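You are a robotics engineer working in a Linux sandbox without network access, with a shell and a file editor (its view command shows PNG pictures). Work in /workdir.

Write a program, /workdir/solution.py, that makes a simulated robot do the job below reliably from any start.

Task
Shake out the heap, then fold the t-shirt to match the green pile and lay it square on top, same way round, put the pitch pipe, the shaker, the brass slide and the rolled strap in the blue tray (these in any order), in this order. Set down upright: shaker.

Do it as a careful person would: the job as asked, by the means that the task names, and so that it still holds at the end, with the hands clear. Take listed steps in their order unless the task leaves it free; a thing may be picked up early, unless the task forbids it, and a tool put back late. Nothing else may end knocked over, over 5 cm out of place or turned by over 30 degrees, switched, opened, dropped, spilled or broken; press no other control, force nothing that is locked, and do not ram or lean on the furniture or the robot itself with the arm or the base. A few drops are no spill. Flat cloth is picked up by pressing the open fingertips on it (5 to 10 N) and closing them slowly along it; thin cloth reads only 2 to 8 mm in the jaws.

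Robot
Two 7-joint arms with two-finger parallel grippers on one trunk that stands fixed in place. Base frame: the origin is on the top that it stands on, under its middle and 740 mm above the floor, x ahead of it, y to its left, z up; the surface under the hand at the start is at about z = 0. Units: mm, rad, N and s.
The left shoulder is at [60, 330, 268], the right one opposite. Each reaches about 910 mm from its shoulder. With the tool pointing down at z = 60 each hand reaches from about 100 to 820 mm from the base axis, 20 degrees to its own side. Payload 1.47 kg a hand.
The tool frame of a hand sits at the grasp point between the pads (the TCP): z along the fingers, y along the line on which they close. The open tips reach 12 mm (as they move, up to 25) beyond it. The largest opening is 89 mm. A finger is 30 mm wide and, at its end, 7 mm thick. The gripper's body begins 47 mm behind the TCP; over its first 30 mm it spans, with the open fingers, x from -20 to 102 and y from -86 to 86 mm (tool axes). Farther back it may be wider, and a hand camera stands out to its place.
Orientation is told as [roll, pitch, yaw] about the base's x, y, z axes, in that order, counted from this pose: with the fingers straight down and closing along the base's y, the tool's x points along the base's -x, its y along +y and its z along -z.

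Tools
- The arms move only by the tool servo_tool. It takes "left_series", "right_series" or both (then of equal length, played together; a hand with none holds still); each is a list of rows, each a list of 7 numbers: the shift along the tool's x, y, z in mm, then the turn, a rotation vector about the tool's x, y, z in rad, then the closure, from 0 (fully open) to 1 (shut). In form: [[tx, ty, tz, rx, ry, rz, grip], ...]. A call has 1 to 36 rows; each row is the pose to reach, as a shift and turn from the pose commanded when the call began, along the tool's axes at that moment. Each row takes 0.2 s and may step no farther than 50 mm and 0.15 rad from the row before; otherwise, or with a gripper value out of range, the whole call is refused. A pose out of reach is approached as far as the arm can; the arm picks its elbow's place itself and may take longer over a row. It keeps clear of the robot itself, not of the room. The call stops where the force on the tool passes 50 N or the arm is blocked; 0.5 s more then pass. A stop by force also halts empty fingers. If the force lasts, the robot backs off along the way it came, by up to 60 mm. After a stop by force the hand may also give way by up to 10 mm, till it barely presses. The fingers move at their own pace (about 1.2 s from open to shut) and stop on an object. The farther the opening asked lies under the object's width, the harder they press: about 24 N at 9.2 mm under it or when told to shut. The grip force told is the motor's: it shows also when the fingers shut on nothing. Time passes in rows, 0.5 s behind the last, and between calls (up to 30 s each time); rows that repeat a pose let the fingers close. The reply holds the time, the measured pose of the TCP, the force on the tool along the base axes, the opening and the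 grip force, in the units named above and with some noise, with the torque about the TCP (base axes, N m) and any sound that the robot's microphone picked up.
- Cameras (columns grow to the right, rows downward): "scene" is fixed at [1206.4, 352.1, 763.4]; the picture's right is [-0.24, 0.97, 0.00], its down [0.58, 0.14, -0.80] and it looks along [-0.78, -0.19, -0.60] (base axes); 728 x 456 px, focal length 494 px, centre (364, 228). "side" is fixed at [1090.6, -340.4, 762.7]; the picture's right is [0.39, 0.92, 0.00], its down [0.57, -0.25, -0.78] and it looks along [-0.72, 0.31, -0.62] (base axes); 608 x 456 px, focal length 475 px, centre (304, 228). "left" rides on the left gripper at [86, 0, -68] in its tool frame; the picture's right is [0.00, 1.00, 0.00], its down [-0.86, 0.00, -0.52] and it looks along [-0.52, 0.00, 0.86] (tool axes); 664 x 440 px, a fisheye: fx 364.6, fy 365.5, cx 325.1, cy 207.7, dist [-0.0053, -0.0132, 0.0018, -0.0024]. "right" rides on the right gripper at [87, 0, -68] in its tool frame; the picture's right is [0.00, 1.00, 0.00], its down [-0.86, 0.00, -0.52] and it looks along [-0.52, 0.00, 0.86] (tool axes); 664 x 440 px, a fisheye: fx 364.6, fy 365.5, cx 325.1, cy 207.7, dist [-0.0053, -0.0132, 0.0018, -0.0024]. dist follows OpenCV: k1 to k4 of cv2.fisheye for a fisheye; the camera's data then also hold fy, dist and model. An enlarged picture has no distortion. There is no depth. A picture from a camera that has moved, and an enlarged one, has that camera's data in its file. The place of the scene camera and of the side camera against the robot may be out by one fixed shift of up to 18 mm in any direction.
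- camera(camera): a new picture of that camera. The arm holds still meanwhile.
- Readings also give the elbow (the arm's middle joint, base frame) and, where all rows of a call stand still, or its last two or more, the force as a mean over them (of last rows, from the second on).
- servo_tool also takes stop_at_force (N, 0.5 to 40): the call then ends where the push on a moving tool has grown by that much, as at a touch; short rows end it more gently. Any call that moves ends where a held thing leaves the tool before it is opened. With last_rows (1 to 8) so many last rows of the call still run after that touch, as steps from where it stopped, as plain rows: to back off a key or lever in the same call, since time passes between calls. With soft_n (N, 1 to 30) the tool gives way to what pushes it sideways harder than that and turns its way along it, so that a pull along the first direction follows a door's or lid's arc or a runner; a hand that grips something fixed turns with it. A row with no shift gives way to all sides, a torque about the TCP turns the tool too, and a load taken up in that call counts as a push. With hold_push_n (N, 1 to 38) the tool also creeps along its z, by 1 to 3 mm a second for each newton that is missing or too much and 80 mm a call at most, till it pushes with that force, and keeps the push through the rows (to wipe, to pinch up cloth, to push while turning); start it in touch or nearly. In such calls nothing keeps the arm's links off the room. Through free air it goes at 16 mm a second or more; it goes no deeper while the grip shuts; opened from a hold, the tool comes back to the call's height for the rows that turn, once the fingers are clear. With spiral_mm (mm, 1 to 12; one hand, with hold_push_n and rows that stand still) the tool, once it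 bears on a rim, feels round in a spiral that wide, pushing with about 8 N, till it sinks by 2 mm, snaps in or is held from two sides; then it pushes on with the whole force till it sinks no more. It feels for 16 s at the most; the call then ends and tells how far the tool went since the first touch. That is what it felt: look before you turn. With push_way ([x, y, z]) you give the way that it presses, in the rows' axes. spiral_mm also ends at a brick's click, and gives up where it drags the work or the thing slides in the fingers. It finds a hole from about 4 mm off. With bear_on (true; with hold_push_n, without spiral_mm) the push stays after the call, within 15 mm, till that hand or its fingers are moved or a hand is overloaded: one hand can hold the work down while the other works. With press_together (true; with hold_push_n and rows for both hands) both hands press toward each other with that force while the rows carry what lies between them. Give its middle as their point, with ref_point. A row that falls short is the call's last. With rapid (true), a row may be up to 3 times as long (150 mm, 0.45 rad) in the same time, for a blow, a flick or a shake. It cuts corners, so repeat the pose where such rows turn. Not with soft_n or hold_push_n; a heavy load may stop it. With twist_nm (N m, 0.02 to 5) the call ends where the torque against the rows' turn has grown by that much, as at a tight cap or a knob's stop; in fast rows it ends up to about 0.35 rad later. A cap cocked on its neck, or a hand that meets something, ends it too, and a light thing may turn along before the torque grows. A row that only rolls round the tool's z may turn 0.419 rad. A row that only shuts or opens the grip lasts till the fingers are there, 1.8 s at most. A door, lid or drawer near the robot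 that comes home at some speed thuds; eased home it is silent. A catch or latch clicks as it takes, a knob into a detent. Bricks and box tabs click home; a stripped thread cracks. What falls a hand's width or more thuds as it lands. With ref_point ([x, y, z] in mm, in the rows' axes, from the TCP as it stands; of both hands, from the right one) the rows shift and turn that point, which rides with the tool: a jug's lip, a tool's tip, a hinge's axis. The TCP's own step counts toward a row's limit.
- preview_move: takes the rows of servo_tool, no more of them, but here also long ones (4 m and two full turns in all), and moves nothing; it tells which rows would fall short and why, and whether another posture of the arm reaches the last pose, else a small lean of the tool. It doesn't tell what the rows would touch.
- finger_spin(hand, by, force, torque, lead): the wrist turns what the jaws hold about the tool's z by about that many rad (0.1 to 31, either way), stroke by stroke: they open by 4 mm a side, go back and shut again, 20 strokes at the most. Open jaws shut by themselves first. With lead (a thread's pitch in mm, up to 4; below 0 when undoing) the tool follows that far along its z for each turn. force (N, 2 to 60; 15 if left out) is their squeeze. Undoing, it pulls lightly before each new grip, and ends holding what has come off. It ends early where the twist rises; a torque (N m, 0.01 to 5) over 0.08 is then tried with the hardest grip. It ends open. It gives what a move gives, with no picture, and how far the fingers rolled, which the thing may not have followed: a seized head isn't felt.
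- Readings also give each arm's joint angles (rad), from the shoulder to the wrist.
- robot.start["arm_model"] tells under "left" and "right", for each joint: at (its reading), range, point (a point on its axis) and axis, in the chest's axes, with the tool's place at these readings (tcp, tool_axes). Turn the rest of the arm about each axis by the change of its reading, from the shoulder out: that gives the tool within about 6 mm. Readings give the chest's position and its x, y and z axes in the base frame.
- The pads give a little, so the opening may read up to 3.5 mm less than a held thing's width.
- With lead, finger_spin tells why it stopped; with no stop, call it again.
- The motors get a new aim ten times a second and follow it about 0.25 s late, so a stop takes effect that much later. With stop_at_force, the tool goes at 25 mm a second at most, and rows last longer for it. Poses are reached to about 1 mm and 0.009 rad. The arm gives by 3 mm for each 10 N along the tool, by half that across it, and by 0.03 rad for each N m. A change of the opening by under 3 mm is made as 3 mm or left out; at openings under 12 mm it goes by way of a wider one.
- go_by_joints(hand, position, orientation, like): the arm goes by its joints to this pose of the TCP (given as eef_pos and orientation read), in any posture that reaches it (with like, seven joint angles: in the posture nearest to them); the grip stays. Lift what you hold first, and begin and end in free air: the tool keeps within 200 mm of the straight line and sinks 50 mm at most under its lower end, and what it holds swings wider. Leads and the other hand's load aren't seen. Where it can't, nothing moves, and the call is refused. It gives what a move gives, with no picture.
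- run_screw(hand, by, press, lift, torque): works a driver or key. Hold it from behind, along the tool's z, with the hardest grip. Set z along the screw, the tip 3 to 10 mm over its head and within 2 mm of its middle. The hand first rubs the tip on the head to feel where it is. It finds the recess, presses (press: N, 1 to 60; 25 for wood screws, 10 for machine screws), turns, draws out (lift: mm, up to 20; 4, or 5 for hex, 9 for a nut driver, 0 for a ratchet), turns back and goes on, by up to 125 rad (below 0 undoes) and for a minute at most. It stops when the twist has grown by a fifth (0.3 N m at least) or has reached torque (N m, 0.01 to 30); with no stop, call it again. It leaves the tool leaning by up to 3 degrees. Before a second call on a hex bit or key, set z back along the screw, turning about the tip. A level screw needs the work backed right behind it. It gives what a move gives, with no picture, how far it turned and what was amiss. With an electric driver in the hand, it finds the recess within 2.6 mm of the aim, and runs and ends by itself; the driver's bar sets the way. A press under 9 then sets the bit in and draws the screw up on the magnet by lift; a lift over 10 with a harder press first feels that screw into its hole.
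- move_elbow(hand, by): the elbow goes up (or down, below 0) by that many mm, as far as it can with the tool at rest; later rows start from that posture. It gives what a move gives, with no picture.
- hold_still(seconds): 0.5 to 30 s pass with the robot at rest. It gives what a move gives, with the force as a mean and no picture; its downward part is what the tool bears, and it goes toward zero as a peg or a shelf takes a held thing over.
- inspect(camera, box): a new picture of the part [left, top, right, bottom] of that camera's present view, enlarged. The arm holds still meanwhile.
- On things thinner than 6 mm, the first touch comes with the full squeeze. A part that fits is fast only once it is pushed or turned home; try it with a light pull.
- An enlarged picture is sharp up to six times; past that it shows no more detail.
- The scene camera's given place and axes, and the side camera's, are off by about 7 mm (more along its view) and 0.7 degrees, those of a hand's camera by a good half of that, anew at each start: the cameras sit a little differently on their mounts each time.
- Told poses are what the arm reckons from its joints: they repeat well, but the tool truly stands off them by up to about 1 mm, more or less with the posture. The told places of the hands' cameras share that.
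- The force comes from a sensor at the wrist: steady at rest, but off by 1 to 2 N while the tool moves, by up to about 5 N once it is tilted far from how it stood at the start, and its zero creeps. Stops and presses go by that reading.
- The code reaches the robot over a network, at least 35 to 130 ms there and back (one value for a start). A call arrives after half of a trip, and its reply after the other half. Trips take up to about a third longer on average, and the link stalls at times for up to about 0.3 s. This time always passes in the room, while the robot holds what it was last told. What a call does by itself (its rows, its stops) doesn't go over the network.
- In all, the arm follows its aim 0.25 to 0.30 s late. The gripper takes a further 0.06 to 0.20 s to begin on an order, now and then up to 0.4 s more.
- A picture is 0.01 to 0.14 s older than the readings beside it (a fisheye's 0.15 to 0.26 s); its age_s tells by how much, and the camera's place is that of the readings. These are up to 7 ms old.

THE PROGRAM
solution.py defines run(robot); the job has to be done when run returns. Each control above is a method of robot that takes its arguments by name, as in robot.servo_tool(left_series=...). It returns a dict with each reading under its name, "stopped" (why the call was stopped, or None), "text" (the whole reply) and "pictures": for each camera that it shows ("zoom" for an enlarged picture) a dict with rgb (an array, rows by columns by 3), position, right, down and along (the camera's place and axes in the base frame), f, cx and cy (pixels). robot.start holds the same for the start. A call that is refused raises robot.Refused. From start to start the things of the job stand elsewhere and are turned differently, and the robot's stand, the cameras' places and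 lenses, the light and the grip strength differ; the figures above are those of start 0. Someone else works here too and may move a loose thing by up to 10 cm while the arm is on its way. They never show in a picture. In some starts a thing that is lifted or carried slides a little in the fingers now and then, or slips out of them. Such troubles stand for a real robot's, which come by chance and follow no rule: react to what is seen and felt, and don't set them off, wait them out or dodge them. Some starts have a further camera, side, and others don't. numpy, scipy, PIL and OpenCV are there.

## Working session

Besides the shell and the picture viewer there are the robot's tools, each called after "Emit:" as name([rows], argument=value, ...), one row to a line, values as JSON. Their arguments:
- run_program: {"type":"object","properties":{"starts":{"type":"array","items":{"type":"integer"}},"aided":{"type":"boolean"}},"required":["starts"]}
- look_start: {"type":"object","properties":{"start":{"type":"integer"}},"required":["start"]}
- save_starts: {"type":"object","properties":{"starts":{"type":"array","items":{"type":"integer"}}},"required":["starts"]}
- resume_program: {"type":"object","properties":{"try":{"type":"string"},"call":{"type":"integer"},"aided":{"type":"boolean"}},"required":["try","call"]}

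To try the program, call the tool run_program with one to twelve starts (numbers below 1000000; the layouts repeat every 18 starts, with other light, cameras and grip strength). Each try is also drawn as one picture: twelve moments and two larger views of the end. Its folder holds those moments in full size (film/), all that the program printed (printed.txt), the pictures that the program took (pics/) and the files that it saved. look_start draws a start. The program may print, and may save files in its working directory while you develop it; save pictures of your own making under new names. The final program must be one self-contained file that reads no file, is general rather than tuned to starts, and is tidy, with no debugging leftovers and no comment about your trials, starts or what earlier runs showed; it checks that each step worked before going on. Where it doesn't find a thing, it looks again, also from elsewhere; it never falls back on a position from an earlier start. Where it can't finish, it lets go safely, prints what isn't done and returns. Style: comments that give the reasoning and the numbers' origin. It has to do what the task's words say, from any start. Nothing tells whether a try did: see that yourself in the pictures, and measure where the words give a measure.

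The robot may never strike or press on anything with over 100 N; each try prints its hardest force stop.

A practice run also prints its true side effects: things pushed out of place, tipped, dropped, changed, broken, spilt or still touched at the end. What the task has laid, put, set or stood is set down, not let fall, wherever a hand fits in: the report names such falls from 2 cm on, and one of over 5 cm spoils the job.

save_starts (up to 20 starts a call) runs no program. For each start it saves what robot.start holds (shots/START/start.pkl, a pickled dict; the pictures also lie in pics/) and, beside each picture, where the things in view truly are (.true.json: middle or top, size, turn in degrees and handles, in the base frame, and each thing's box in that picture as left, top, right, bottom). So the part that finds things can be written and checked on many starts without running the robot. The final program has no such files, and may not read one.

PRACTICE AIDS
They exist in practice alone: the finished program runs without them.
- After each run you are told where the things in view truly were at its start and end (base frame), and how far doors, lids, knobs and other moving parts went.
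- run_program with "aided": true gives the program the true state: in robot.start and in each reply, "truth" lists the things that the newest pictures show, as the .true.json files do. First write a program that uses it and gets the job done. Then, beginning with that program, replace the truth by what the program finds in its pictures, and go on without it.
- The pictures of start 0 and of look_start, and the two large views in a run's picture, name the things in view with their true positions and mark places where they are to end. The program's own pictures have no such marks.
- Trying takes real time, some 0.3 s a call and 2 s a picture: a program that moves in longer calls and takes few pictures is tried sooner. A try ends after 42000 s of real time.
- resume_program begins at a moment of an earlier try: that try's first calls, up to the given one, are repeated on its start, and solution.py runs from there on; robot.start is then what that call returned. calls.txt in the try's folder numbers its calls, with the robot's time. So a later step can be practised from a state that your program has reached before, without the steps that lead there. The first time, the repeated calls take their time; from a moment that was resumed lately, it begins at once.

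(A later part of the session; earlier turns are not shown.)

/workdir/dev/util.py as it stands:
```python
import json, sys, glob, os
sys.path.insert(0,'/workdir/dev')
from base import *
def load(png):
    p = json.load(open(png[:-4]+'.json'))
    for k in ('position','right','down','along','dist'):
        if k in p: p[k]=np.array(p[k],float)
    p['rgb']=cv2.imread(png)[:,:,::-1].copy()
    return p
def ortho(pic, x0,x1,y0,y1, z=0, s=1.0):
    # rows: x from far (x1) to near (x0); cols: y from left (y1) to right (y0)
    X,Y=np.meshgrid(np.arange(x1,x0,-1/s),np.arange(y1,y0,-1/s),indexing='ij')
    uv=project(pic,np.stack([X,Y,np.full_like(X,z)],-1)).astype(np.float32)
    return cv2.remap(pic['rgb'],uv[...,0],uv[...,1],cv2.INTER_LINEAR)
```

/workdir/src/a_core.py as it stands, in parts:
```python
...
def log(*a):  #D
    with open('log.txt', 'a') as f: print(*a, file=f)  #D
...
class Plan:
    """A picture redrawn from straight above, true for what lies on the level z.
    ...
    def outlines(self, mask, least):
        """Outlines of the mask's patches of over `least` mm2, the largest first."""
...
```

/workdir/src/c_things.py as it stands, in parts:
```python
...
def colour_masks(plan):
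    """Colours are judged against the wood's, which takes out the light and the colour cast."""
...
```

```bash
cd /workdir; grep -E "see|TROUBLE|grasp|SKETCH" runs/012_start23/log.txt | cut -c1-220 | head -50; grep -h "errnear" runs/012*/log.txt | awk '{print}' | head -60
```

```text
   see ('shake', 80.0, [436.0, 747.0], array([1., 0.])) ('shake', 0.5, [234.0, 313.0], None) ('brass', 0.9, [297.0, 415.0], None) ('pitch', 0.7, [235.0, 416.0], None) ('pitch', 5.5, [158.0, 748.0], None) ('rolle', 0.7, [
SKETCH 1 things [60.  -0.1] (580, 760) 04:01:14
   see ('shake', 65.8, [465.0, 751.0], array([1., 0.])) ('shake', 1.1, [234.0, 311.0], None) ('brass', 0.6, [296.0, 413.0], None) ('pitch', 0.5, [234.0, 413.0], None) ('pitch', 6.2, [139.0, 755.0], None) ('pitch', 8.3, [
SKETCH 2 things [60.    9.88] (580, 760) 04:02:33
grasp brass slide 7.1 [1. 0.] 0 25.5
   see ('brass', 12.4, [65.0, 765.0], array([0.87, 0.5 ])) ('shake', 0.5, [237.0, 310.0], None) ('shake', 2.2, [295.0, 414.0], None) ('pitch', 0.3, [236.0, 413.0], None) ('pitch', 7.0, [203.0, 720.0], None) ('rolle', 1.8
SKETCH 3 things [60.   27.57] (580, 760) 04:02:41
TROUBLE the brass slide has moved
   see ('shake', 65.4, [466.0, 750.0], array([1., 0.])) ('shake', 0.8, [234.0, 311.0], None) ('brass', 0.8, [296.0, 414.0], None) ('pitch', 0.5, [234.0, 413.0], None) ('pitch', 5.4, [139.0, 754.0], None) ('pitch', 7.8, [
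SKETCH 4 things [60.    6.46] (580, 760) 04:02:52
grasp brass slide 7.1 [1. 0.] 0 25.5
   see ('brass', 12.4, [66.0, 764.0], array([0.87, 0.5 ])) ('shake', 0.5, [237.0, 311.0], None) ('shake', 2.2, [295.0, 413.0], None) ('pitch', 0.4, [236.0, 414.0], None) ('pitch', 6.8, [204.0, 721.0], None) ('rolle', 1.9
SKETCH 5 things [60.   28.37] (580, 760) 04:02:58
TROUBLE the brass slide has moved
   see ('shake', 65.6, [466.0, 752.0], array([1., 0.])) ('shake', 0.8, [236.0, 311.0], None) ('brass', 0.7, [298.0, 414.0], None) ('pitch', 0.4, [236.0, 414.0], None) ('pitch', 5.2, [140.0, 753.0], None) ('pitch', 7.7, [
SKETCH 6 things [60.    7.57] (580, 760) 04:03:10
grasp brass slide 7.1 [1. 0.] 0 25.4
   see ('shake', 12.4, [76.0, 755.0], array([0.87, 0.5 ])) ('shake', 0.5, [237.0, 310.0], None) ('brass', 1.6, [296.0, 413.0], None) ('pitch', 0.4, [236.0, 414.0], None) ('pitch', 6.8, [204.0, 722.0], None) ('rolle', 3.8
SKETCH 7 things [60.   29.37] (580, 760) 04:03:16
TROUBLE a move was stopped: stopped in row 5 (left hand): the held thing left the tool; the commanded pose is now the measured one
   see ('shake', 66.5, [464.0, 750.0], array([1., 0.])) ('shake', 1.2, [232.0, 311.0], None) ('brass', 0.8, [294.0, 414.0], None) ('pitch', 0.5, [232.0, 414.0], None) ('pitch', 5.4, [137.0, 755.0], None) ('pitch', 8.0, [
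SKETCH 8 things [60.    8.97] (580, 760) 04:03:52
grasp brass slide 7.1 [1. 0.] 0 25.0
   see ('brass', 12.2, [64.0, 764.0], array([0.87, 0.5 ])) ('shake', 0.5, [236.0, 311.0], None) ('shake', 2.4, [293.0, 412.0], None) ('pitch', 0.4, [236.0, 414.0], None) ('pitch', 6.8, [201.0, 721.0], None) ('rolle', 1.8
SKETCH 9 things [60.   29.76] (580, 760) 04:03:59
TROUBLE the brass slide has moved
   see ('shake', 65.4, [466.0, 751.0], array([1., 0.])) ('shake', 1.7, [233.0, 312.0], None) ('brass', 0.7, [295.0, 415.0], None) ('pitch', 0.3, [234.0, 414.0], None) ('pitch', 5.6, [138.0, 755.0], None) ('pitch', 7.9, [
SKETCH 10 things [60.    8.05] (580, 760) 04:04:11
grasp brass slide 7.1 [1. 0.] 0 24.2
   see ('shake', 12.5, [73.0, 756.0], array([0.87, 0.5 ])) ('shake', 0.5, [237.0, 311.0], None) ('shake', 2.2, [295.0, 415.0], None) ('pitch', 0.4, [236.0, 414.0], None) ('pitch', 6.8, [202.0, 721.0], None) ('rolle', 3.6
SKETCH 11 things [60.   29.47] (580, 760) 04:04:18
TROUBLE the brass slide has moved
   see ('shake', 63.2, [471.0, 755.0], array([1., 0.])) ('shake', 1.0, [234.0, 311.0], None) ('brass', 0.7, [295.0, 415.0], None) ('pitch', 0.6, [234.0, 414.0], None) ('pitch', 5.4, [137.0, 754.0], None) ('pitch', 8.0, [
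SKETCH 12 things [60.    9.07] (580, 760) 04:04:30
grasp brass slide 7.1 [1. 0.] 0 24.6
   see ('shake', 11.8, [74.0, 758.0], array([0.87, 0.5 ])) ('shake', 0.6, [238.0, 312.0], None) ('shake', 2.1, [294.0, 416.0], None) ('pitch', 0.4, [236.0, 415.0], None) ('pitch', 6.8, [201.0, 724.0], None) ('rolle', 3.7
SKETCH 13 things [60.   29.98] (580, 760) 04:04:37
TROUBLE the brass slide has moved
   see ('shake', 65.8, [465.0, 751.0], array([1., 0.])) ('shake', 1.2, [234.0, 312.0], None) ('brass', 0.9, [295.0, 415.0], None) ('pitch', 0.6, [234.0, 414.0], None) ('pitch', 5.7, [138.0, 755.0], None) ('pitch', 7.9, [
SKETCH 14 things [60.    9.05] (580, 760) 04:04:48
grasp brass slide 7.1 [1. 0.] 0 24.3
   see ('brass', 12.5, [65.0, 766.0], array([0.87, 0.5 ])) ('shake', 0.5, [237.0, 311.0], None) ('shake', 2.3, [294.0, 414.0], None) ('pitch', 0.4, [236.0, 415.0], None) ('pitch', 6.9, [203.0, 722.0], None) ('rolle', 3.7
SKETCH 15 things [60.   29.96] (580, 760) 04:04:55
TROUBLE the brass slide has moved
   see ('shake', 65.3, [466.0, 752.0], array([1., 0.])) ('shake', 0.8, [234.0, 312.0], None) ('brass', 0.7, [295.0, 415.0], None) ('pitch', 0.4, [234.0, 414.0], None) ('pitch', 5.6, [138.0, 755.0], None) ('pitch', 7.9, [
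SKETCH 16 things [60.    8.47] (580, 760) 04:05:07
grasp brass slide 7.1 [1. 0.] 0 24.3
   see ('brass', 12.4, [65.0, 763.0], array([0.87, 0.5 ])) ('shake', 0.6, [237.0, 311.0], None) ('shake', 2.5, [293.0, 412.0], None) ('pitch', 0.4, [236.0, 414.0], None) ('pitch', 6.8, [203.0, 720.0], None) ('rolle', 3.6
SKETCH 17 things [60.   30.17] (580, 760) 04:05:14
TROUBLE the brass slide has moved
   errnear rolled strap [ 2.22 -0.31]
   errnear brass slide [-2.63 -0.36]
   errnear pitch pipe [-0.91 -0.36]
   errnear shaker [-0.61 -0.93]
   errnear brass slide [0.25 1.16]
   errnear rolled strap [1.54 0.58]
   errnear rolled strap [1.54 0.55]
   errnear pitch pipe [0.04 1.54]
   errnear shaker [0.93 0.41]
   errnear brass slide [-0.09 -0.31]
   errnear rolled strap [ 1.9  -1.08]
   errnear shaker [-0.86 -0.83]
   errnear pitch pipe [ 0.03 -0.55]
   errnear brass slide [-4.44  0.45]
   errnear brass slide [-4.66  1.87]
   errnear brass slide [-2.33  3.8 ]
   errnear brass slide [-0.86  3.1 ]
   errnear brass slide [-2.23  2.67]
   errnear rolled strap [4.56 2.26]
   errnear pitch pipe [1.81 1.88]
   errnear shaker [1.72 2.38]
   errnear shaker [2.27 1.1 ]
   errnear brass slide [ 0.54 -0.04]
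   errnear rolled strap [ 2.62 -0.15]
   errnear shaker [ 0.06 -0.05]
   errnear shaker [-0.13 -0.85]
   errnear pitch pipe [0.5 0.2]
   errnear brass slide [0.83 0.68]
   errnear rolled strap [3.6  0.36]
   errnear pitch pipe [1.23 0.33]
   errnear shaker [1.12 0.7 ]
   errnear brass slide [-0.34 -1.76]
   errnear rolled strap [ 1.63 -1.32]
   errnear shaker [-0.26 -1.06]
   errnear pitch pipe [ 0.3  -1.12]
   errnear brass slide [-0.02  0.83]
   errnear rolled strap [1.39 0.4 ]
   errnear pitch pipe [-0.12  0.89]
   errnear shaker [0.33 0.05]
   errnear brass slide [0.84 1.74]
   errnear rolled strap [2.99 0.77]
   errnear pitch pipe [0.82 1.48]
   errnear shaker [-0.31  0.82]
   errnear brass slide [ 0.07 -1.25]
   errnear rolled strap [ 1.76 -0.46]
   errnear shaker [-0.02 -1.76]
   errnear pitch pipe [-0.12 -1.24]
```

```bash
cd /workdir; python3 - <<'E'
import cv2,glob,numpy as np
fs=[('runs/012_start18/k16_things.jpg',None),('runs/012_start18/k19_things.jpg',None),('runs/012_start23/k03_things.jpg',None),('runs/012_start23/k02_things.jpg',None)]
ims=[cv2.imread(f) for f,_ in fs]
ims=[cv2.resize(i[50:500,150:600],None,fx=1.5,fy=1.5) for i in ims]
cv2.imwrite('viz/a.png',np.vstack([np.hstack(ims[:2]),np.hstack(ims[2:])]))
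E
```

```text
(no output)
```

View /workdir/viz/a.png

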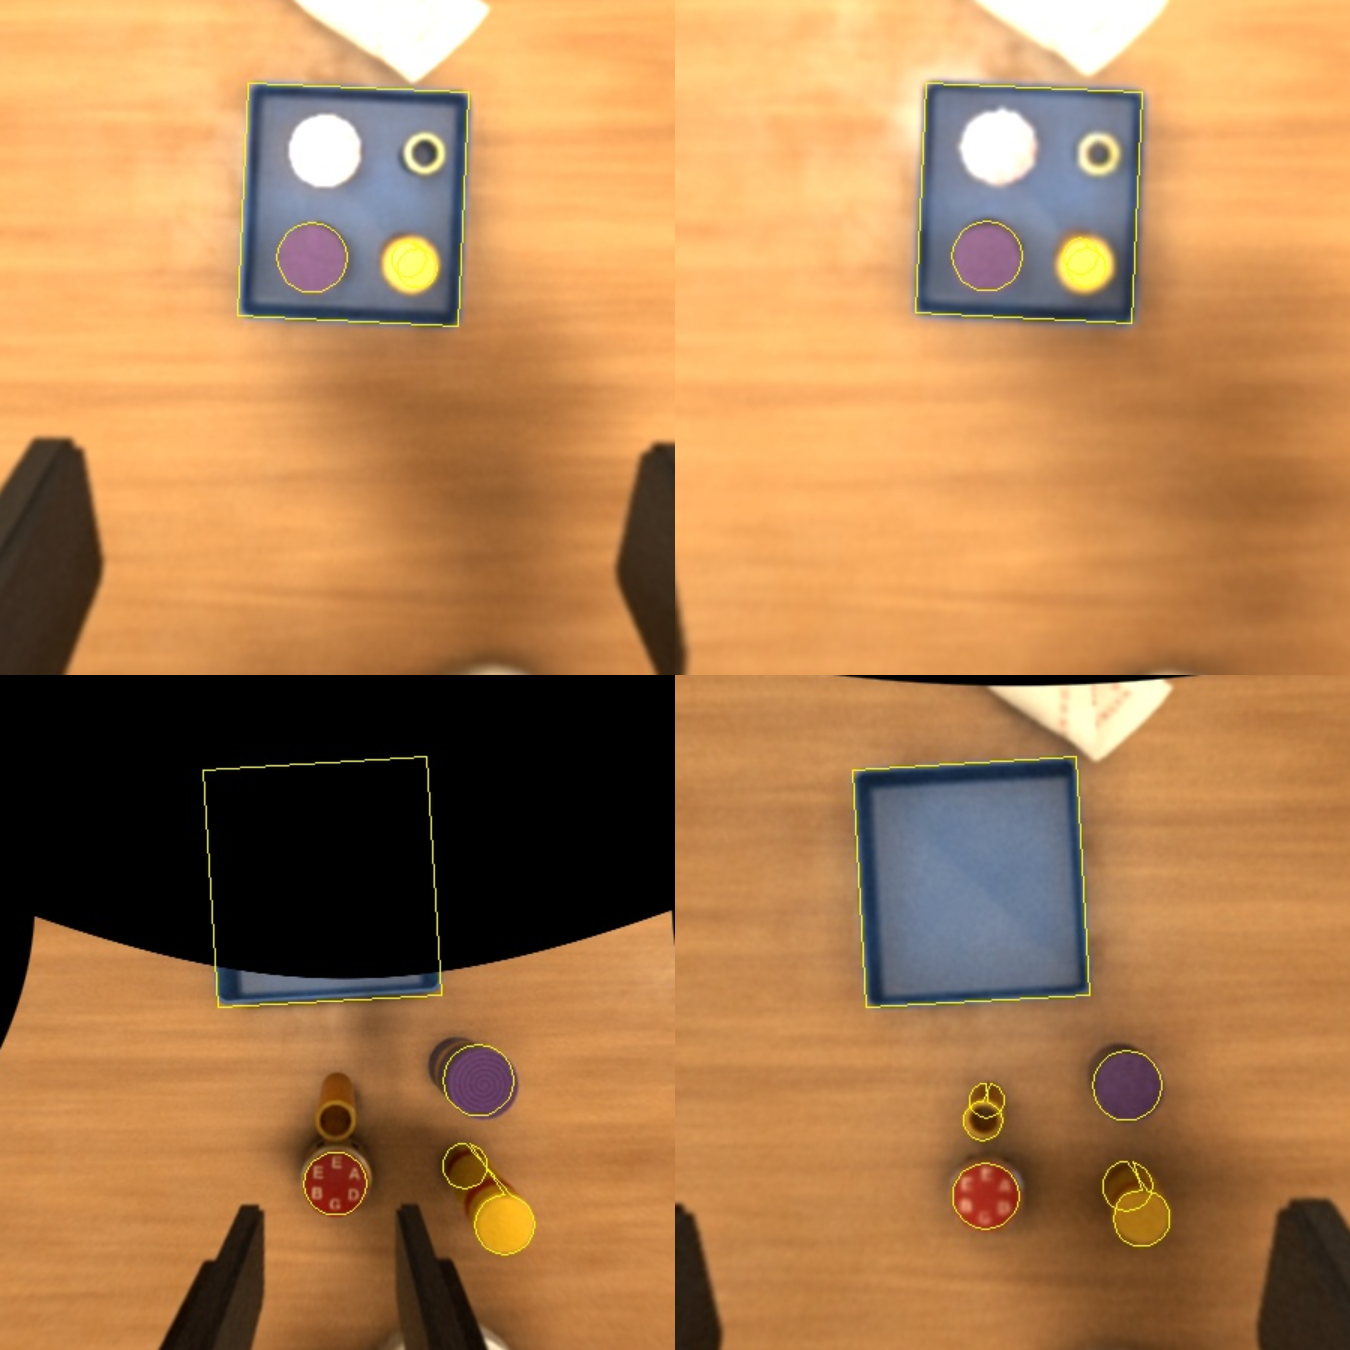

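```bash
cd /workdir; cat > /tmp/m.py <<'E'
import sys; sys.path.insert(0,'/workdir/dev')
from util import load, glob
exec(open('/workdir/src/a_core.py').read()+open('/workdir/src/c_things.py').read())
rows=[]
for n in (18,19,25,27,34,40):
    fs=sorted(glob.glob(f'/workdir/runs/012_start{n}/pics/*_left.png'))
    row=[]
    for f in (fs[-4],fs[-3]):
        pic=load(f); y=pic['position'][1]
        plan=Plan(pic,36,(60,640,y-380,y+380),mm=1.0); m=colour_masks(plan)
        c=plan.outlines(m['blue'],8000)[0].mean(0)-plan.origin; a,b=(c-100).astype(int)
        im=plan.rgb[a:a+200,b:b+200,::-1].astype(np.uint8)
        mk=np.zeros_like(im); 
        for k,col in dict(blue=(120,60,0),red=(0,0,255),yellow=(0,255,255),purple=(255,0,200)).items(): mk[m[k][a:a+200,b:b+200]]=col
        row+= [im[::-1,::-1],mk[::-1,::-1]]
    rows.append(np.hstack(row))
im=np.hstack([np.vstack(rows[:3]),np.vstack(rows[3:])])
cv2.imwrite('/workdir/viz/a.png',im)
E
cd /tmp/w && python3 /tmp/m.py
```

```text
(no output)
```

View /workdir/viz/a.png

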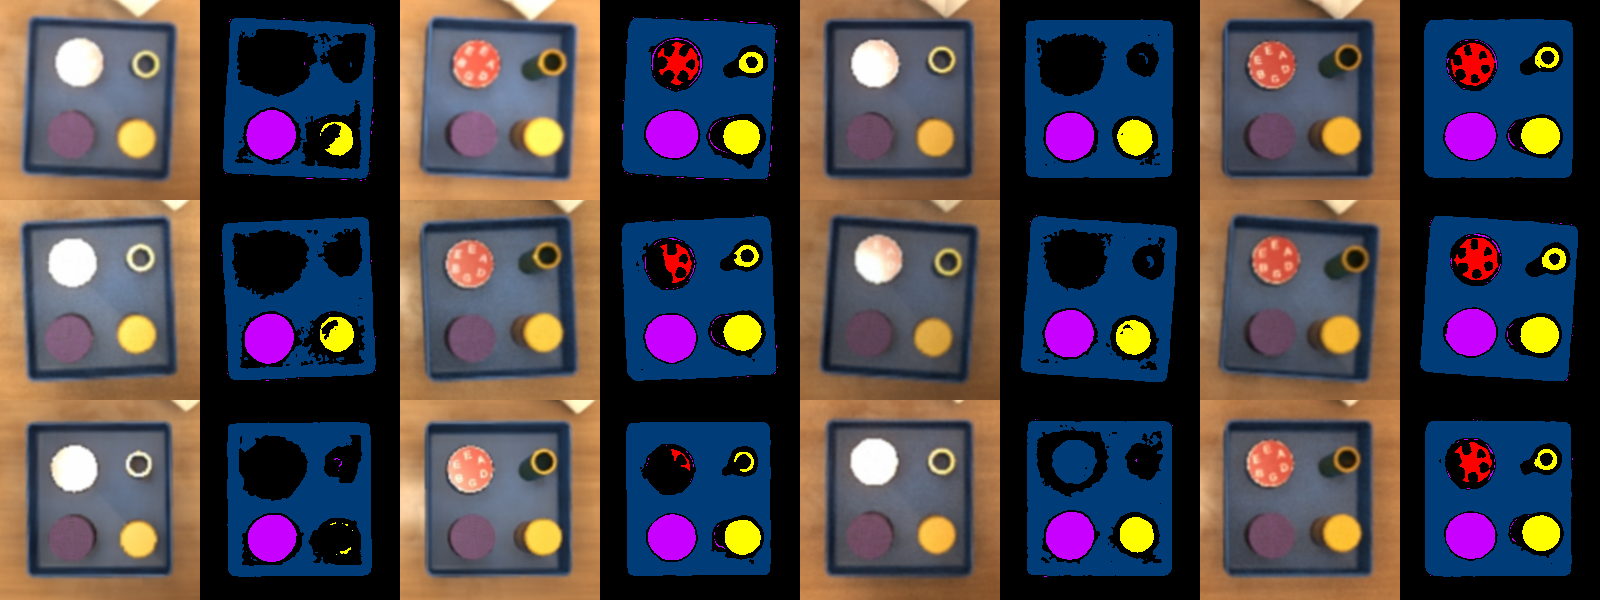

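```bash
cd /workdir; python3 - <<'E'
import cv2,glob,numpy as np
def crop(n,s,run='010'):
    f=f'runs/{run}_start{n}/{s}.jpg'; im=cv2.imread(f)
    if im is None: return np.zeros((330,350,3),np.uint8)
    b,g,r=[im[...,k].astype(int) for k in range(3)]
    lane=float([l for l in open(f'runs/{run}_start{n}/log.txt') if l.startswith('lane')][0].split()[1])
    c=int(850-lane); im=cv2.copyMakeBorder(im,0,0,400,400,0)[30:690,c+50:c+750]
    im=cv2.resize(im,(350,330),interpolation=cv2.INTER_AREA); cv2.putText(im,f'{n} {s}',(3,14),0,0.5,(0,255,255),1); return im
rows=[[crop(n,'s2') for n in (10,11,12,0,2)],[crop(n,'s3') for n in (2,4,9,16,1)],[crop(n,'s41') for n in (0,4,9,16,1)],[crop(n,'s5') for n in (2,3,9,16,4)]]
cv2.imwrite('viz/a.png',np.vstack([np.hstack(r) for r in rows]))
E
```

```text
(no output)
```

View /workdir/viz/a.png

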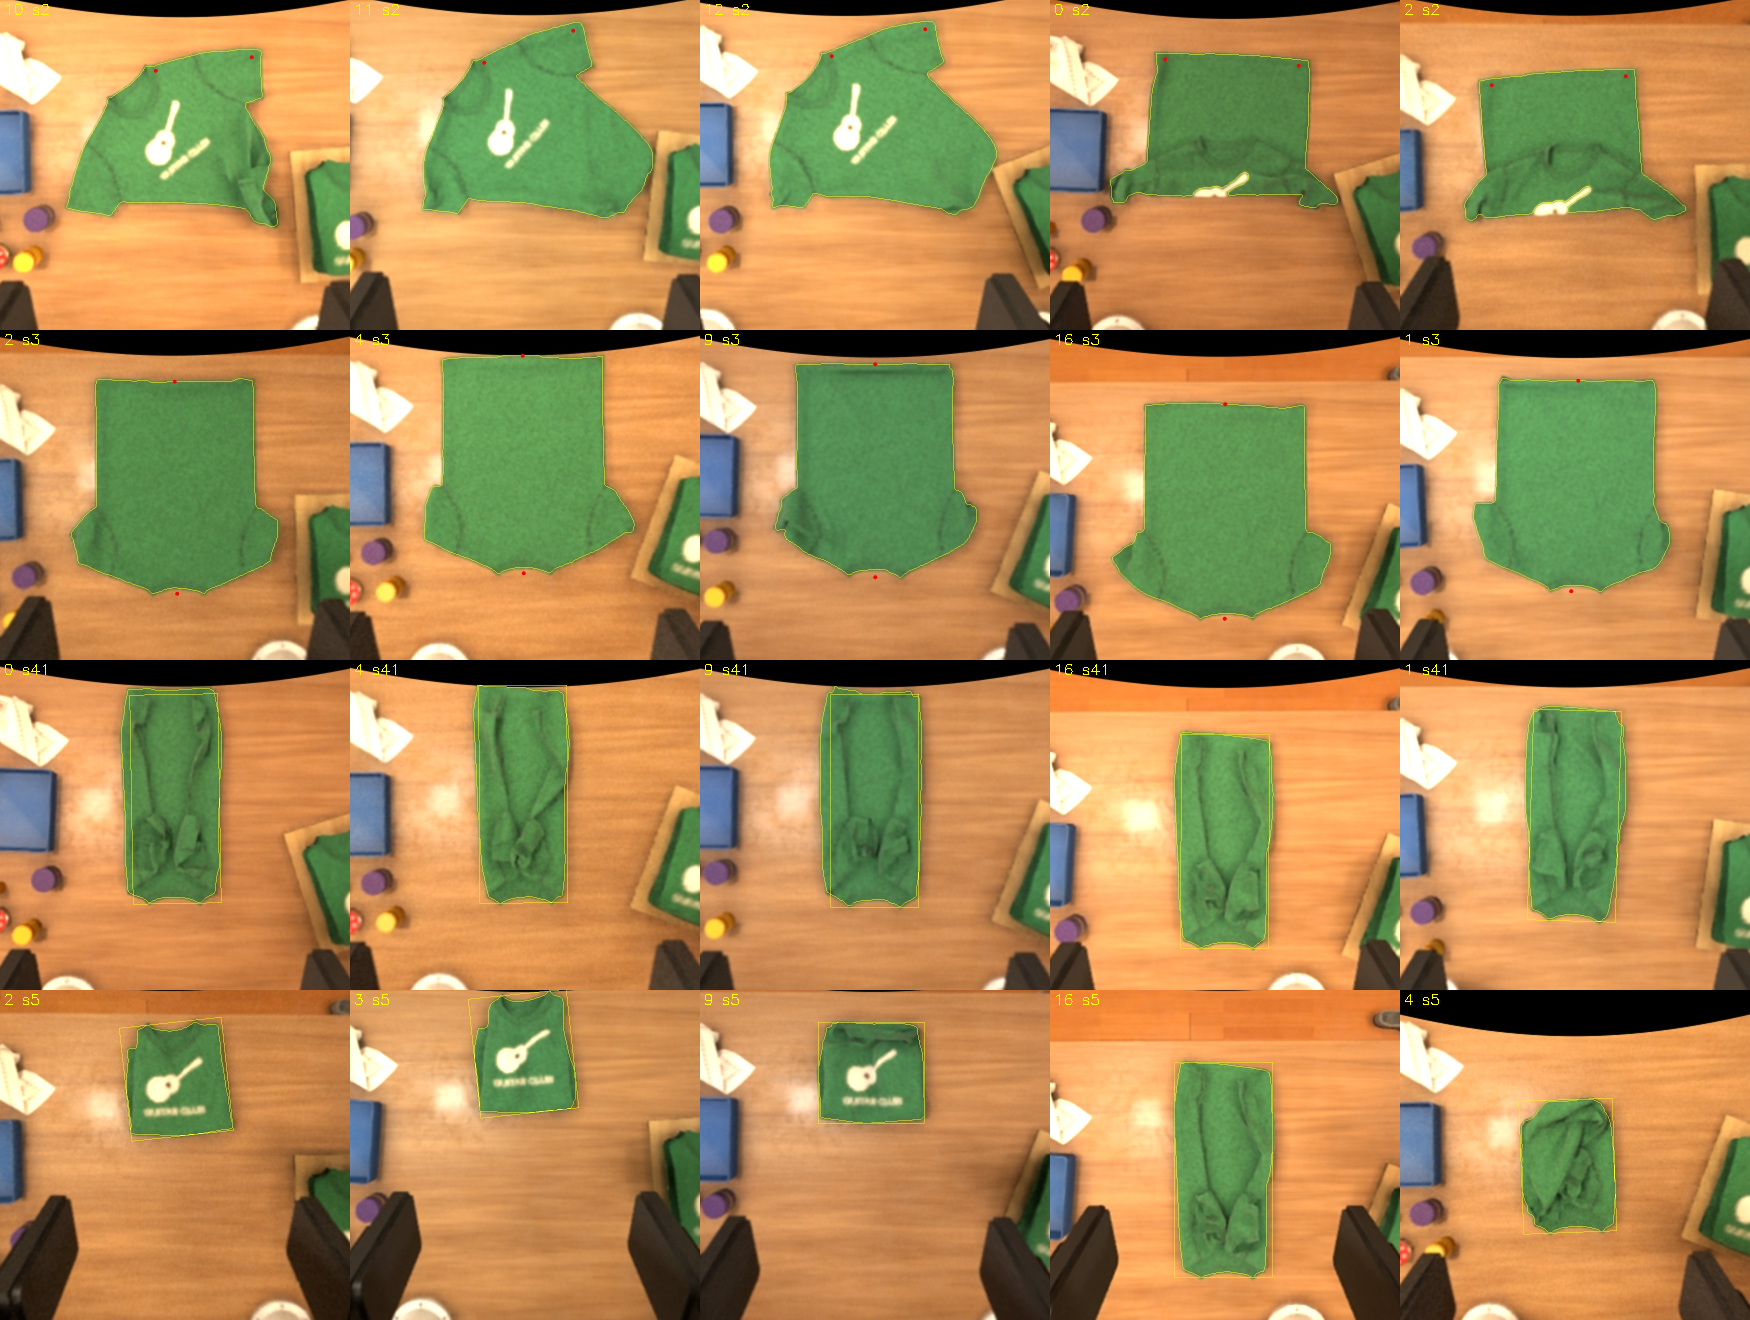

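```bash
cd /workdir; python3 - <<'E'
import cv2,glob,numpy as np,sys
sys.path.insert(0,'dev')
from util import *
def crop(n,s,run='010'):
    f=f'runs/{run}_start{n}/{s}.jpg'; im=cv2.imread(f)
    if im is None: return np.zeros((440,466,3),np.uint8)
    lane=float([l for l in open(f'runs/{run}_start{n}/log.txt') if l.startswith('lane')][0].split()[1])
    c=int(850-lane); im=cv2.copyMakeBorder(im,0,0,400,400,0)[30:690,c+50:c+750]
    im=cv2.resize(im,(466,440),interpolation=cv2.INTER_AREA); cv2.putText(im,f'{n} {s}',(3,14),0,0.5,(0,255,255),1); return im
p=load('runs/012_start20/pics/022_right.png')
o=ortho(p,291-146.5,291+146.7,-470-155.3,-470+155.3,47,1.5)[:440,:466,::-1]
rows=[[crop(5,'s3'),crop(5,'s3b'),crop(5,'s41')],[crop(2,'s40'),crop(2,'s42'),o]]
cv2.imwrite('viz/a.png',np.vstack([np.hstack(r) for r in rows]))
E
grep -E "^(frame|sleeve|hem|strip|packet|final|lane)" runs/010_start2/log.txt runs/010_start3/log.txt runs/010_start5/log.txt | cut -c1-150
```

```text
runs/010_start2/log.txt:lane -117.12729068475159 150.0 -362.1272906847516
runs/010_start2/log.txt:hem [588.          67.67705679] [ 609.14422766 -236.85577234] 305.26598627347585
runs/010_start2/log.txt:frame [ 648.58555314 -117.77666474] [0.99993089 0.01175662] 157.22916415501751 -427.264093593741 -2.9684734872671283
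runs/010_start2/log.txt:hem corner 1 3.3758973151762035 155.7826410151892
runs/010_start2/log.txt:hem corner -1 -0.30318454955738083 -155.05850279740284
runs/010_start2/log.txt:sleeve 1 91.50401652663936 184.7377338720698
runs/010_start2/log.txt:sleeve -1 89.76544973840083 165.2678123676445
runs/010_start2/log.txt:hem corner 1 6.420930707088302 104.93928740342496
runs/010_start2/log.txt:hem corner -1 9.226761870784644 -96.3035671598008
runs/010_start2/log.txt:strip -417.2412714795915 9.828416860100091 03:07:17
runs/010_start2/log.txt:packet [ 569.94312175 -121.42063777] [0.99405342 0.10889347] 227.67148203764646 204.5302942128314
runs/010_start2/log.txt:final (array([ 309.83268443, -466.13044872]), array([0.9966669 , 0.08157877]), np.float64(230.26866839329392), np.float64(195.
runs/010_start3/log.txt:lane 122.2458451962226 395.0 -122.7541548037774
runs/010_start3/log.txt:hem [659.69134213 254.30865787] [641.68124087 -50.31875913] 305.1593467920161
runs/010_start3/log.txt:frame [684.46632423 123.75455536] [ 0.99999854 -0.00170573] 157.7808170890005 -428.38328122493823 3.5331845161710316
runs/010_start3/log.txt:sleeve 1 99.25703946759779 178.3512761943121
runs/010_start3/log.txt:sleeve -1 105.61559062704146 198.64351429695697
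runs/010_start3/log.txt:hem corner 1 -28.227265286480808 133.50294031820687
runs/010_start3/log.txt:hem corner -1 -48.840847795332785 -154.93761916261795
runs/010_start3/log.txt:strip -426.5429131184796 0.9745439859648432 03:09:43
runs/010_start3/log.txt:packet [621.05861818 124.40324817] [0.9947032  0.10278885] 238.60354281728866 197.31584317276688
runs/010_start3/log.txt:final (array([ 374.1089522, -244.8345333]), array([0.99828954, 0.05846368]), np.float64(220.91292349938695), np.float64(288.51
runs/010_start5/log.txt:lane 12.694006509903915 287.0 -232.30599349009609
runs/010_start5/log.txt:hem [651.49033201 160.50966799] [ 644.         -144.99494937] 305.59642717258095
runs/010_start5/log.txt:frame [681.81248887  12.63817862] [0.99993256 0.0116135 ] 159.38624985921882 -428.48785842050665 6.10214846213583
runs/010_start5/log.txt:sleeve 1 99.6765309802366 217.42841975052147
runs/010_start5/log.txt:sleeve -1 89.54577691468594 194.6979754283914
runs/010_start5/log.txt:hem corner 1 -10.279155988718333 158.7475745219671
runs/010_start5/log.txt:hem corner -1 -0.3140942544008798 -152.93137208303415
runs/010_start5/log.txt:strip -333.5094193846241 12.929236268685358 03:18:36
runs/010_start5/log.txt:packet [580.40574607  34.11696767] [0.98361124 0.18030235] 245.53998972973164 251.8926338028756
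runs/010_start5/log.txt:final (array([ 369.32310419, -376.07537809]), array([ 0.97789676, -0.20908833]), np.float64(253.26638768033138), np.float64(21
```

View /workdir/viz/a.png

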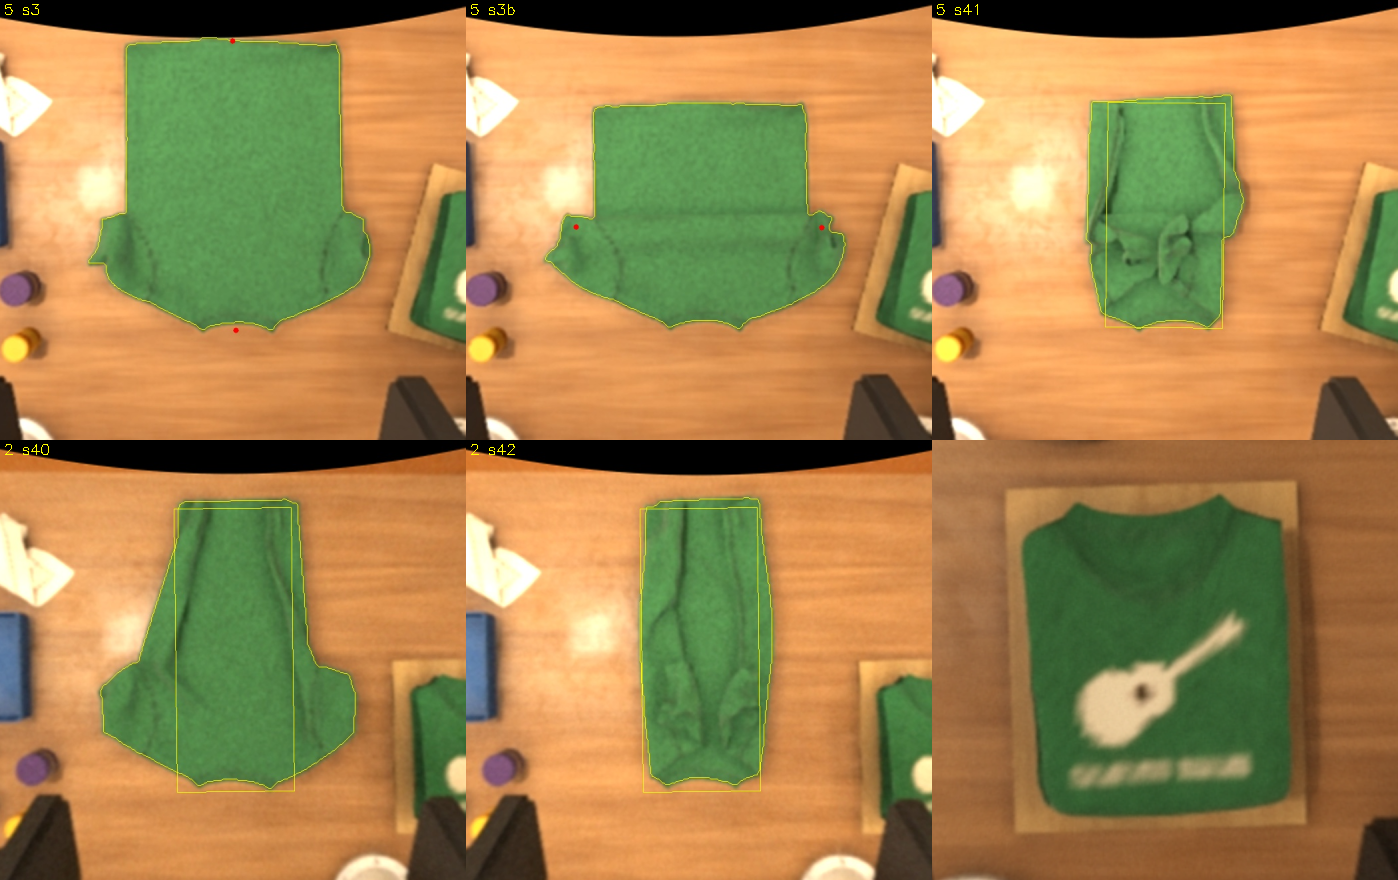

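```bash
cd /workdir; grep -hvE "^  t=" runs/011_start4/log.txt runs/011_start5/log.txt | cut -c1-330 | grep -E "^-?[0-9]"; grep -hE "^[0-9]+ (0|0.3) " runs/011_start[0-3]/log.txt | cut -c1-200; for n in 0 1 2 3 4 5 7 9 16; do grep -hE "^(lane|frame)" runs/010_start$n/log.txt | tr '\n' ' ' | cut -c1-200; echo; done
```

```text
-186 190 [(-0.4, 0.15, 'r3/6 joint 2,  9.0'), (-0.4, 0.3, 'r3/6 joint 2,  17.0'), (0, 0.15, 'r5/6 joint 2,  40.0'), (0, 0.3, 'r4/6 joint 2,  10.0'), (0.3, 0.15, 'ok'), (0.3, 0.3, 'ok'), (0.6, 0.15, 'ok'), (0.6, 0.3, 'ok')]
-186 220 [(-0.4, 0.15, "r3/5 robot's b 64.0"), (-0.4, 0.3, 'r3/5 joint 2,  54.0'), (0, 0.15, 'r5/5 joint 2,  35.0'), (0, 0.3, 'r4/5 joint 2,  12.0'), (0.3, 0.15, 'ok'), (0.3, 0.3, 'ok'), (0.6, 0.15, 'ok'), (0.6, 0.3, 'ok')]
-186 250 [(-0.4, 0.15, 'r3/5 joint 2,  30.0'), (-0.4, 0.3, 'r3/5 joint 2,  36.0'), (0, 0.15, 'ok'), (0, 0.3, 'ok'), (0.3, 0.15, 'ok'), (0.3, 0.3, 'ok'), (0.6, 0.15, 'ok'), (0.6, 0.3, 'ok')]
-100 190 [(-0.4, 0.15, 'r4/6 joint 4,  43.0'), (-0.4, 0.3, 'r4/6 joint 4,  54.0'), (0, 0.15, "r6/6 robot's b 43.0"), (0, 0.3, 'r5/6 joint 2,  24.0'), (0.3, 0.15, 'ok'), (0.3, 0.3, 'ok'), (0.6, 0.15, 'ok'), (0.6, 0.3, 'ok')]
-100 220 [(-0.4, 0.15, 'r3/5 joint 4,  24.0'), (-0.4, 0.3, 'r3/5 joint 4 a 38.0'), (0, 0.15, 'ok'), (0, 0.3, "r4/5 robot's b 10.0"), (0.3, 0.15, 'ok'), (0.3, 0.3, 'ok'), (0.6, 0.15, 'ok'), (0.6, 0.3, 'ok')]
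-100 250 [(-0.4, 0.15, 'r3/5 joint 4,  8.0'), (-0.4, 0.3, 'r3/5 joint 4 a 22.0'), (0, 0.15, 'ok'), (0, 0.3, 'ok'), (0.3, 0.15, 'ok'), (0.3, 0.3, 'ok'), (0.6, 0.15, 'ok'), (0.6, 0.3, 'ok')]
-40 190 [(-0.4, 0.15, "l6/6 robot's b 35.0,r5/6 joint 4,  46.0"), (-0.4, 0.3, "l5/6 robot's b 23.0,r4/6 joint 4,  34.0"), (0, 0.15, 'ok'), (0, 0.3, 'ok'), (0.3, 0.15, 'ok'), (0.3, 0.3, 'ok'), (0.6, 0.15, 'ok'), (0.6, 0.3, 'ok')]
-40 220 [(-0.4, 0.15, 'r4/5 joint 4,  10.0'), (-0.4, 0.3, "l4/5 robot's b 11.0,r3/5 joint 4,  17.0"), (0, 0.15, 'ok'), (0, 0.3, 'ok'), (0.3, 0.15, 'ok'), (0.3, 0.3, 'ok'), (0.6, 0.15, 'ok'), (0.6, 0.3, 'ok')]
-40 250 [(-0.4, 0.15, "r5/5 robot's b 34.0"), (-0.4, 0.3, "l4/5 robot's b 10.0,r4/5 joint 4,  45.0"), (0, 0.15, 'ok'), (0, 0.3, 'ok'), (0.3, 0.15, 'ok'), (0.3, 0.3, 'ok'), (0.6, 0.15, 'ok'), (0.6, 0.3, 'ok')]
60 190 [(-0.4, 0.15, 'l4/6 joint 4,  20.0'), (-0.4, 0.3, "l4/6 joint 4,  44.0,r5/6 robot's b 23.0"), (0, 0.15, 'ok'), (0, 0.3, "l5/6 robot's b 12.0"), (0.3, 0.15, 'ok'), (0.3, 0.3, 'ok'), (0.6, 0.15, 'ok'), (0.6, 0.3, 'ok')]
60 220 [(-0.4, 0.15, 'l3/5 joint 4,  5.0'), (-0.4, 0.3, "l3/5 joint 4,  26.0,r4/5 robot's b 11.0"), (0, 0.15, 'ok'), (0, 0.3, 'ok'), (0.3, 0.15, 'ok'), (0.3, 0.3, 'ok'), (0.6, 0.15, 'ok'), (0.6, 0.3, 'ok')]
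60 250 [(-0.4, 0.15, 'l5/5 joint 4,  46.0'), (-0.4, 0.3, "l3/5 robot's b 12.0"), (0, 0.15, 'ok'), (0, 0.3, 'ok'), (0.3, 0.15, 'ok'), (0.3, 0.3, 'ok'), (0.6, 0.15, 'ok'), (0.6, 0.3, 'ok')]
170 190 [(-0.4, 0.15, 'l3/6 joint 2,  7.0'), (-0.4, 0.3, 'l3/6 joint 2,  16.0'), (0, 0.15, 'l5/6 joint 2,  35.0'), (0, 0.3, 'l4/6 joint 2,  11.0'), (0.3, 0.15, 'ok'), (0.3, 0.3, 'ok'), (0.6, 0.15, 'ok'), (0.6, 0.3, 'ok')]
170 220 [(-0.4, 0.15, 'l3/5 joint 2,  44.0'), (-0.4, 0.3, 'l3/5 joint 2,  53.0'), (0, 0.15, 'l5/5 joint 2,  30.0'), (0, 0.3, 'l4/5 joint 2,  12.0'), (0.3, 0.15, 'ok'), (0.3, 0.3, 'ok'), (0.6, 0.15, 'ok'), (0.6, 0.3, 'ok')]
170 250 [(-0.4, 0.15, 'l3/5 joint 2,  27.0'), (-0.4, 0.3, 'l3/5 joint 2,  35.0'), (0, 0.15, 'ok'), (0, 0.3, 'ok'), (0.3, 0.15, 'ok'), (0.3, 0.3, 'ok'), (0.6, 0.15, 'ok'), (0.6, 0.3, 'ok')]
270 190 [(-0.4, 0.15, 'l3/6 joint 2,  11.0'), (-0.4, 0.3, "l3/6 robot's b 19.0,r4/6 other arm 6.0"), (0, 0.15, 'l5/6 joint 2,  34.0'), (0, 0.3, 'l5/6 joint 2,  13.0'), (0.3, 0.15, 'ok'), (0.3, 0.3, 'ok'), (0.6, 0.15, 'ok'), (0.6, 0.3, 'ok')]
270 220 [(-0.4, 0.15, "l3/5 robot's b 61.0,r4/5 other arm 23.0"), (-0.4, 0.3, 'l3/5 joint 2,  45.0'), (0, 0.15, 'l5/5 joint 2,  31.0'), (0, 0.3, 'ok'), (0.3, 0.15, 'ok'), (0.3, 0.3, 'ok'), (0.6, 0.15, 'ok'), (0.6, 0.3, 'ok')]
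270 250 [(-0.4, 0.15, 'l3/5 joint 2,  30.0'), (-0.4, 0.3, 'l3/5 joint 2,  27.0'), (0, 0.15, 'ok'), (0, 0.3, 'ok'), (0.3, 0.15, 'ok'), (0.3, 0.3, 'ok'), (0.6, 0.15, 'ok'), (0.6, 0.3, 'ok')]
0 0 C ['REF the rows must be a list of 1 to 36 entries', 'REF the rows must be a list of 1 to 36 entries'] T ["l19/28 robot's b 4.0", 'l19/28 joint 7 a 4.0']
0 0.3 C ['REF the rows must be a list of 1 to 36 entries', 'REF the rows must be a list of 1 to 36 entries'] T ["l20/29 robot's b 4.0", "l20/29 robot's b 4.0"]
4 0 C ['ok', 'ok'] T ['ok', 'r11/11 joint 2,  21.0']
4 0.3 C ['ok', 'ok'] T ['ok', 'ok']
9 0 C ['ok', 'ok'] T ['ok', 'ok']
9 0.3 C ['ok', 'ok'] T ['ok', 'ok']
13 0 C ['ok', 'ok'] T ['ok', 'ok']
13 0.3 C ['ok', 'ok'] T ['ok', 'ok']
1 0 C ['ok', 'ok'] T ['ok', 'ok']
1 0.3 C ['ok', 'ok'] T ['ok', 'ok']
5 0 C ['ok', 'ok'] T ['ok', 'ok']
5 0.3 C ['ok', 'ok'] T ['ok', 'ok']
10 0 C ['ok', 'ok'] T ['ok', 'ok']
10 0.3 C ['ok', 'ok'] T ['ok', 'ok']
15 0 C ['ok', 'ok'] T ['ok', 'r11/11 joint 2,  9.0']
15 0.3 C ['ok', 'ok'] T ['ok', 'ok']
2 0 C ['ok', 'ok'] T ['l11/11 other arm 21.0', 'l11/11 other arm 12.0']
2 0.3 C ['ok', 'ok'] T ['ok', 'ok']
6 0 C ['REF the rows must be a list of 1 to 36 entries', 'REF the rows must be a list of 1 to 36 entries'] T ['ok', 'ok']
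6 0.3 C ['REF the rows must be a list of 1 to 36 entries', 'REF the rows must be a list of 1 to 36 entries'] T ['ok', 'ok']
11 0 C ['ok', 'ok'] T ['ok', 'ok']
11 0.3 C ['ok', 'ok'] T ['ok', 'ok']
16 0 C ['l7/14 the arm i 18.0', 'l7/14 the arm i 18.0'] T ['l7/12 the arm i 35.0', 'l7/12 the arm i 36.0']
16 0.3 C ['l7/14 the arm i 18.0', 'l7/14 the arm i 18.0'] T ['l7/12 the arm i 35.0', 'l7/12 the arm i 36.0']
3 0 C ['ok', 'ok'] T ['ok', 'ok']
3 0.3 C ['ok', 'ok'] T ['ok', 'ok']
7 0 C ['ok', 'ok'] T ['ok', 'r11/11 joint 4,  27.0']
7 0.3 C ['ok', 'ok'] T ['ok', 'ok']
12 0 C ['REF the rows must be a list of 1 to 36 entries', 'REF the rows must be a list of 1 to 36 entries'] T ['l19/28 joint 7 a 4.0', 'l18/27 joint 7 a 5.0']
12 0.3 C ['REF the rows must be a list of 1 to 36 entries', 'REF the rows must be a list of 1 to 36 entries'] T ['l19/28 joint 7 a 4.0', 'l19/28 joint 7 a 4.0']
lane 119.92853125443648 341.0 -101.14293749112703 frame [677.84897784 120.71728849] [0.99986804 0.01624473] 158.1697926559646 -416.7479507842113 1.573471904619371 

lane 44.31355507499805 296.0 -200.68644492500195 frame [649.97607882  37.8679265 ] [ 0.99951712 -0.03107274] 156.7495704130589 -423.47687529451997 -2.7317711942213645 

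lane -117.12729068475159 150.0 -362.1272906847516 frame [ 648.58555314 -117.77666474] [0.99993089 0.01175662] 157.22916415501751 -427.264093593741 -2.9684734872671283 

lane 122.2458451962226 395.0 -122.7541548037774 frame [684.46632423 123.75455536] [ 0.99999854 -0.00170573] 157.7808170890005 -428.38328122493823 3.5331845161710316 

lane 165.9162544609985 391.0 -59.16749107800301 frame [692.78161681 169.3308552 ] [0.99998602 0.00528807] 158.31029695700641 -430.5393797664742 5.021146702751146 

lane 12.694006509903915 287.0 -232.30599349009609 frame [681.81248887  12.63817862] [0.99993256 0.0116135 ] 159.38624985921882 -428.48785842050665 6.10214846213583 

lane 269.0285927645451 548.0 24.028592764545124 frame [644.68762078 272.46143079] [0.99965076 0.02642652] 155.19562032618427 -410.2189760518853 2.577489168515026 

lane -58.824400762678124 209.0 -303.8244007626781 frame [679.59269763 -59.1525819 ] [ 9.99999990e-01 -1.35495408e-04] 154.86426830553108 -425.5858394827209 0.40865852784087564 

lane -187.28190360231406 88.0 -432.28190360231406 frame [ 597.31091905 -188.95529876] [ 0.99999507 -0.00314013] 158.24042827026994 -425.46382339341505 2.7393260239280943 
```

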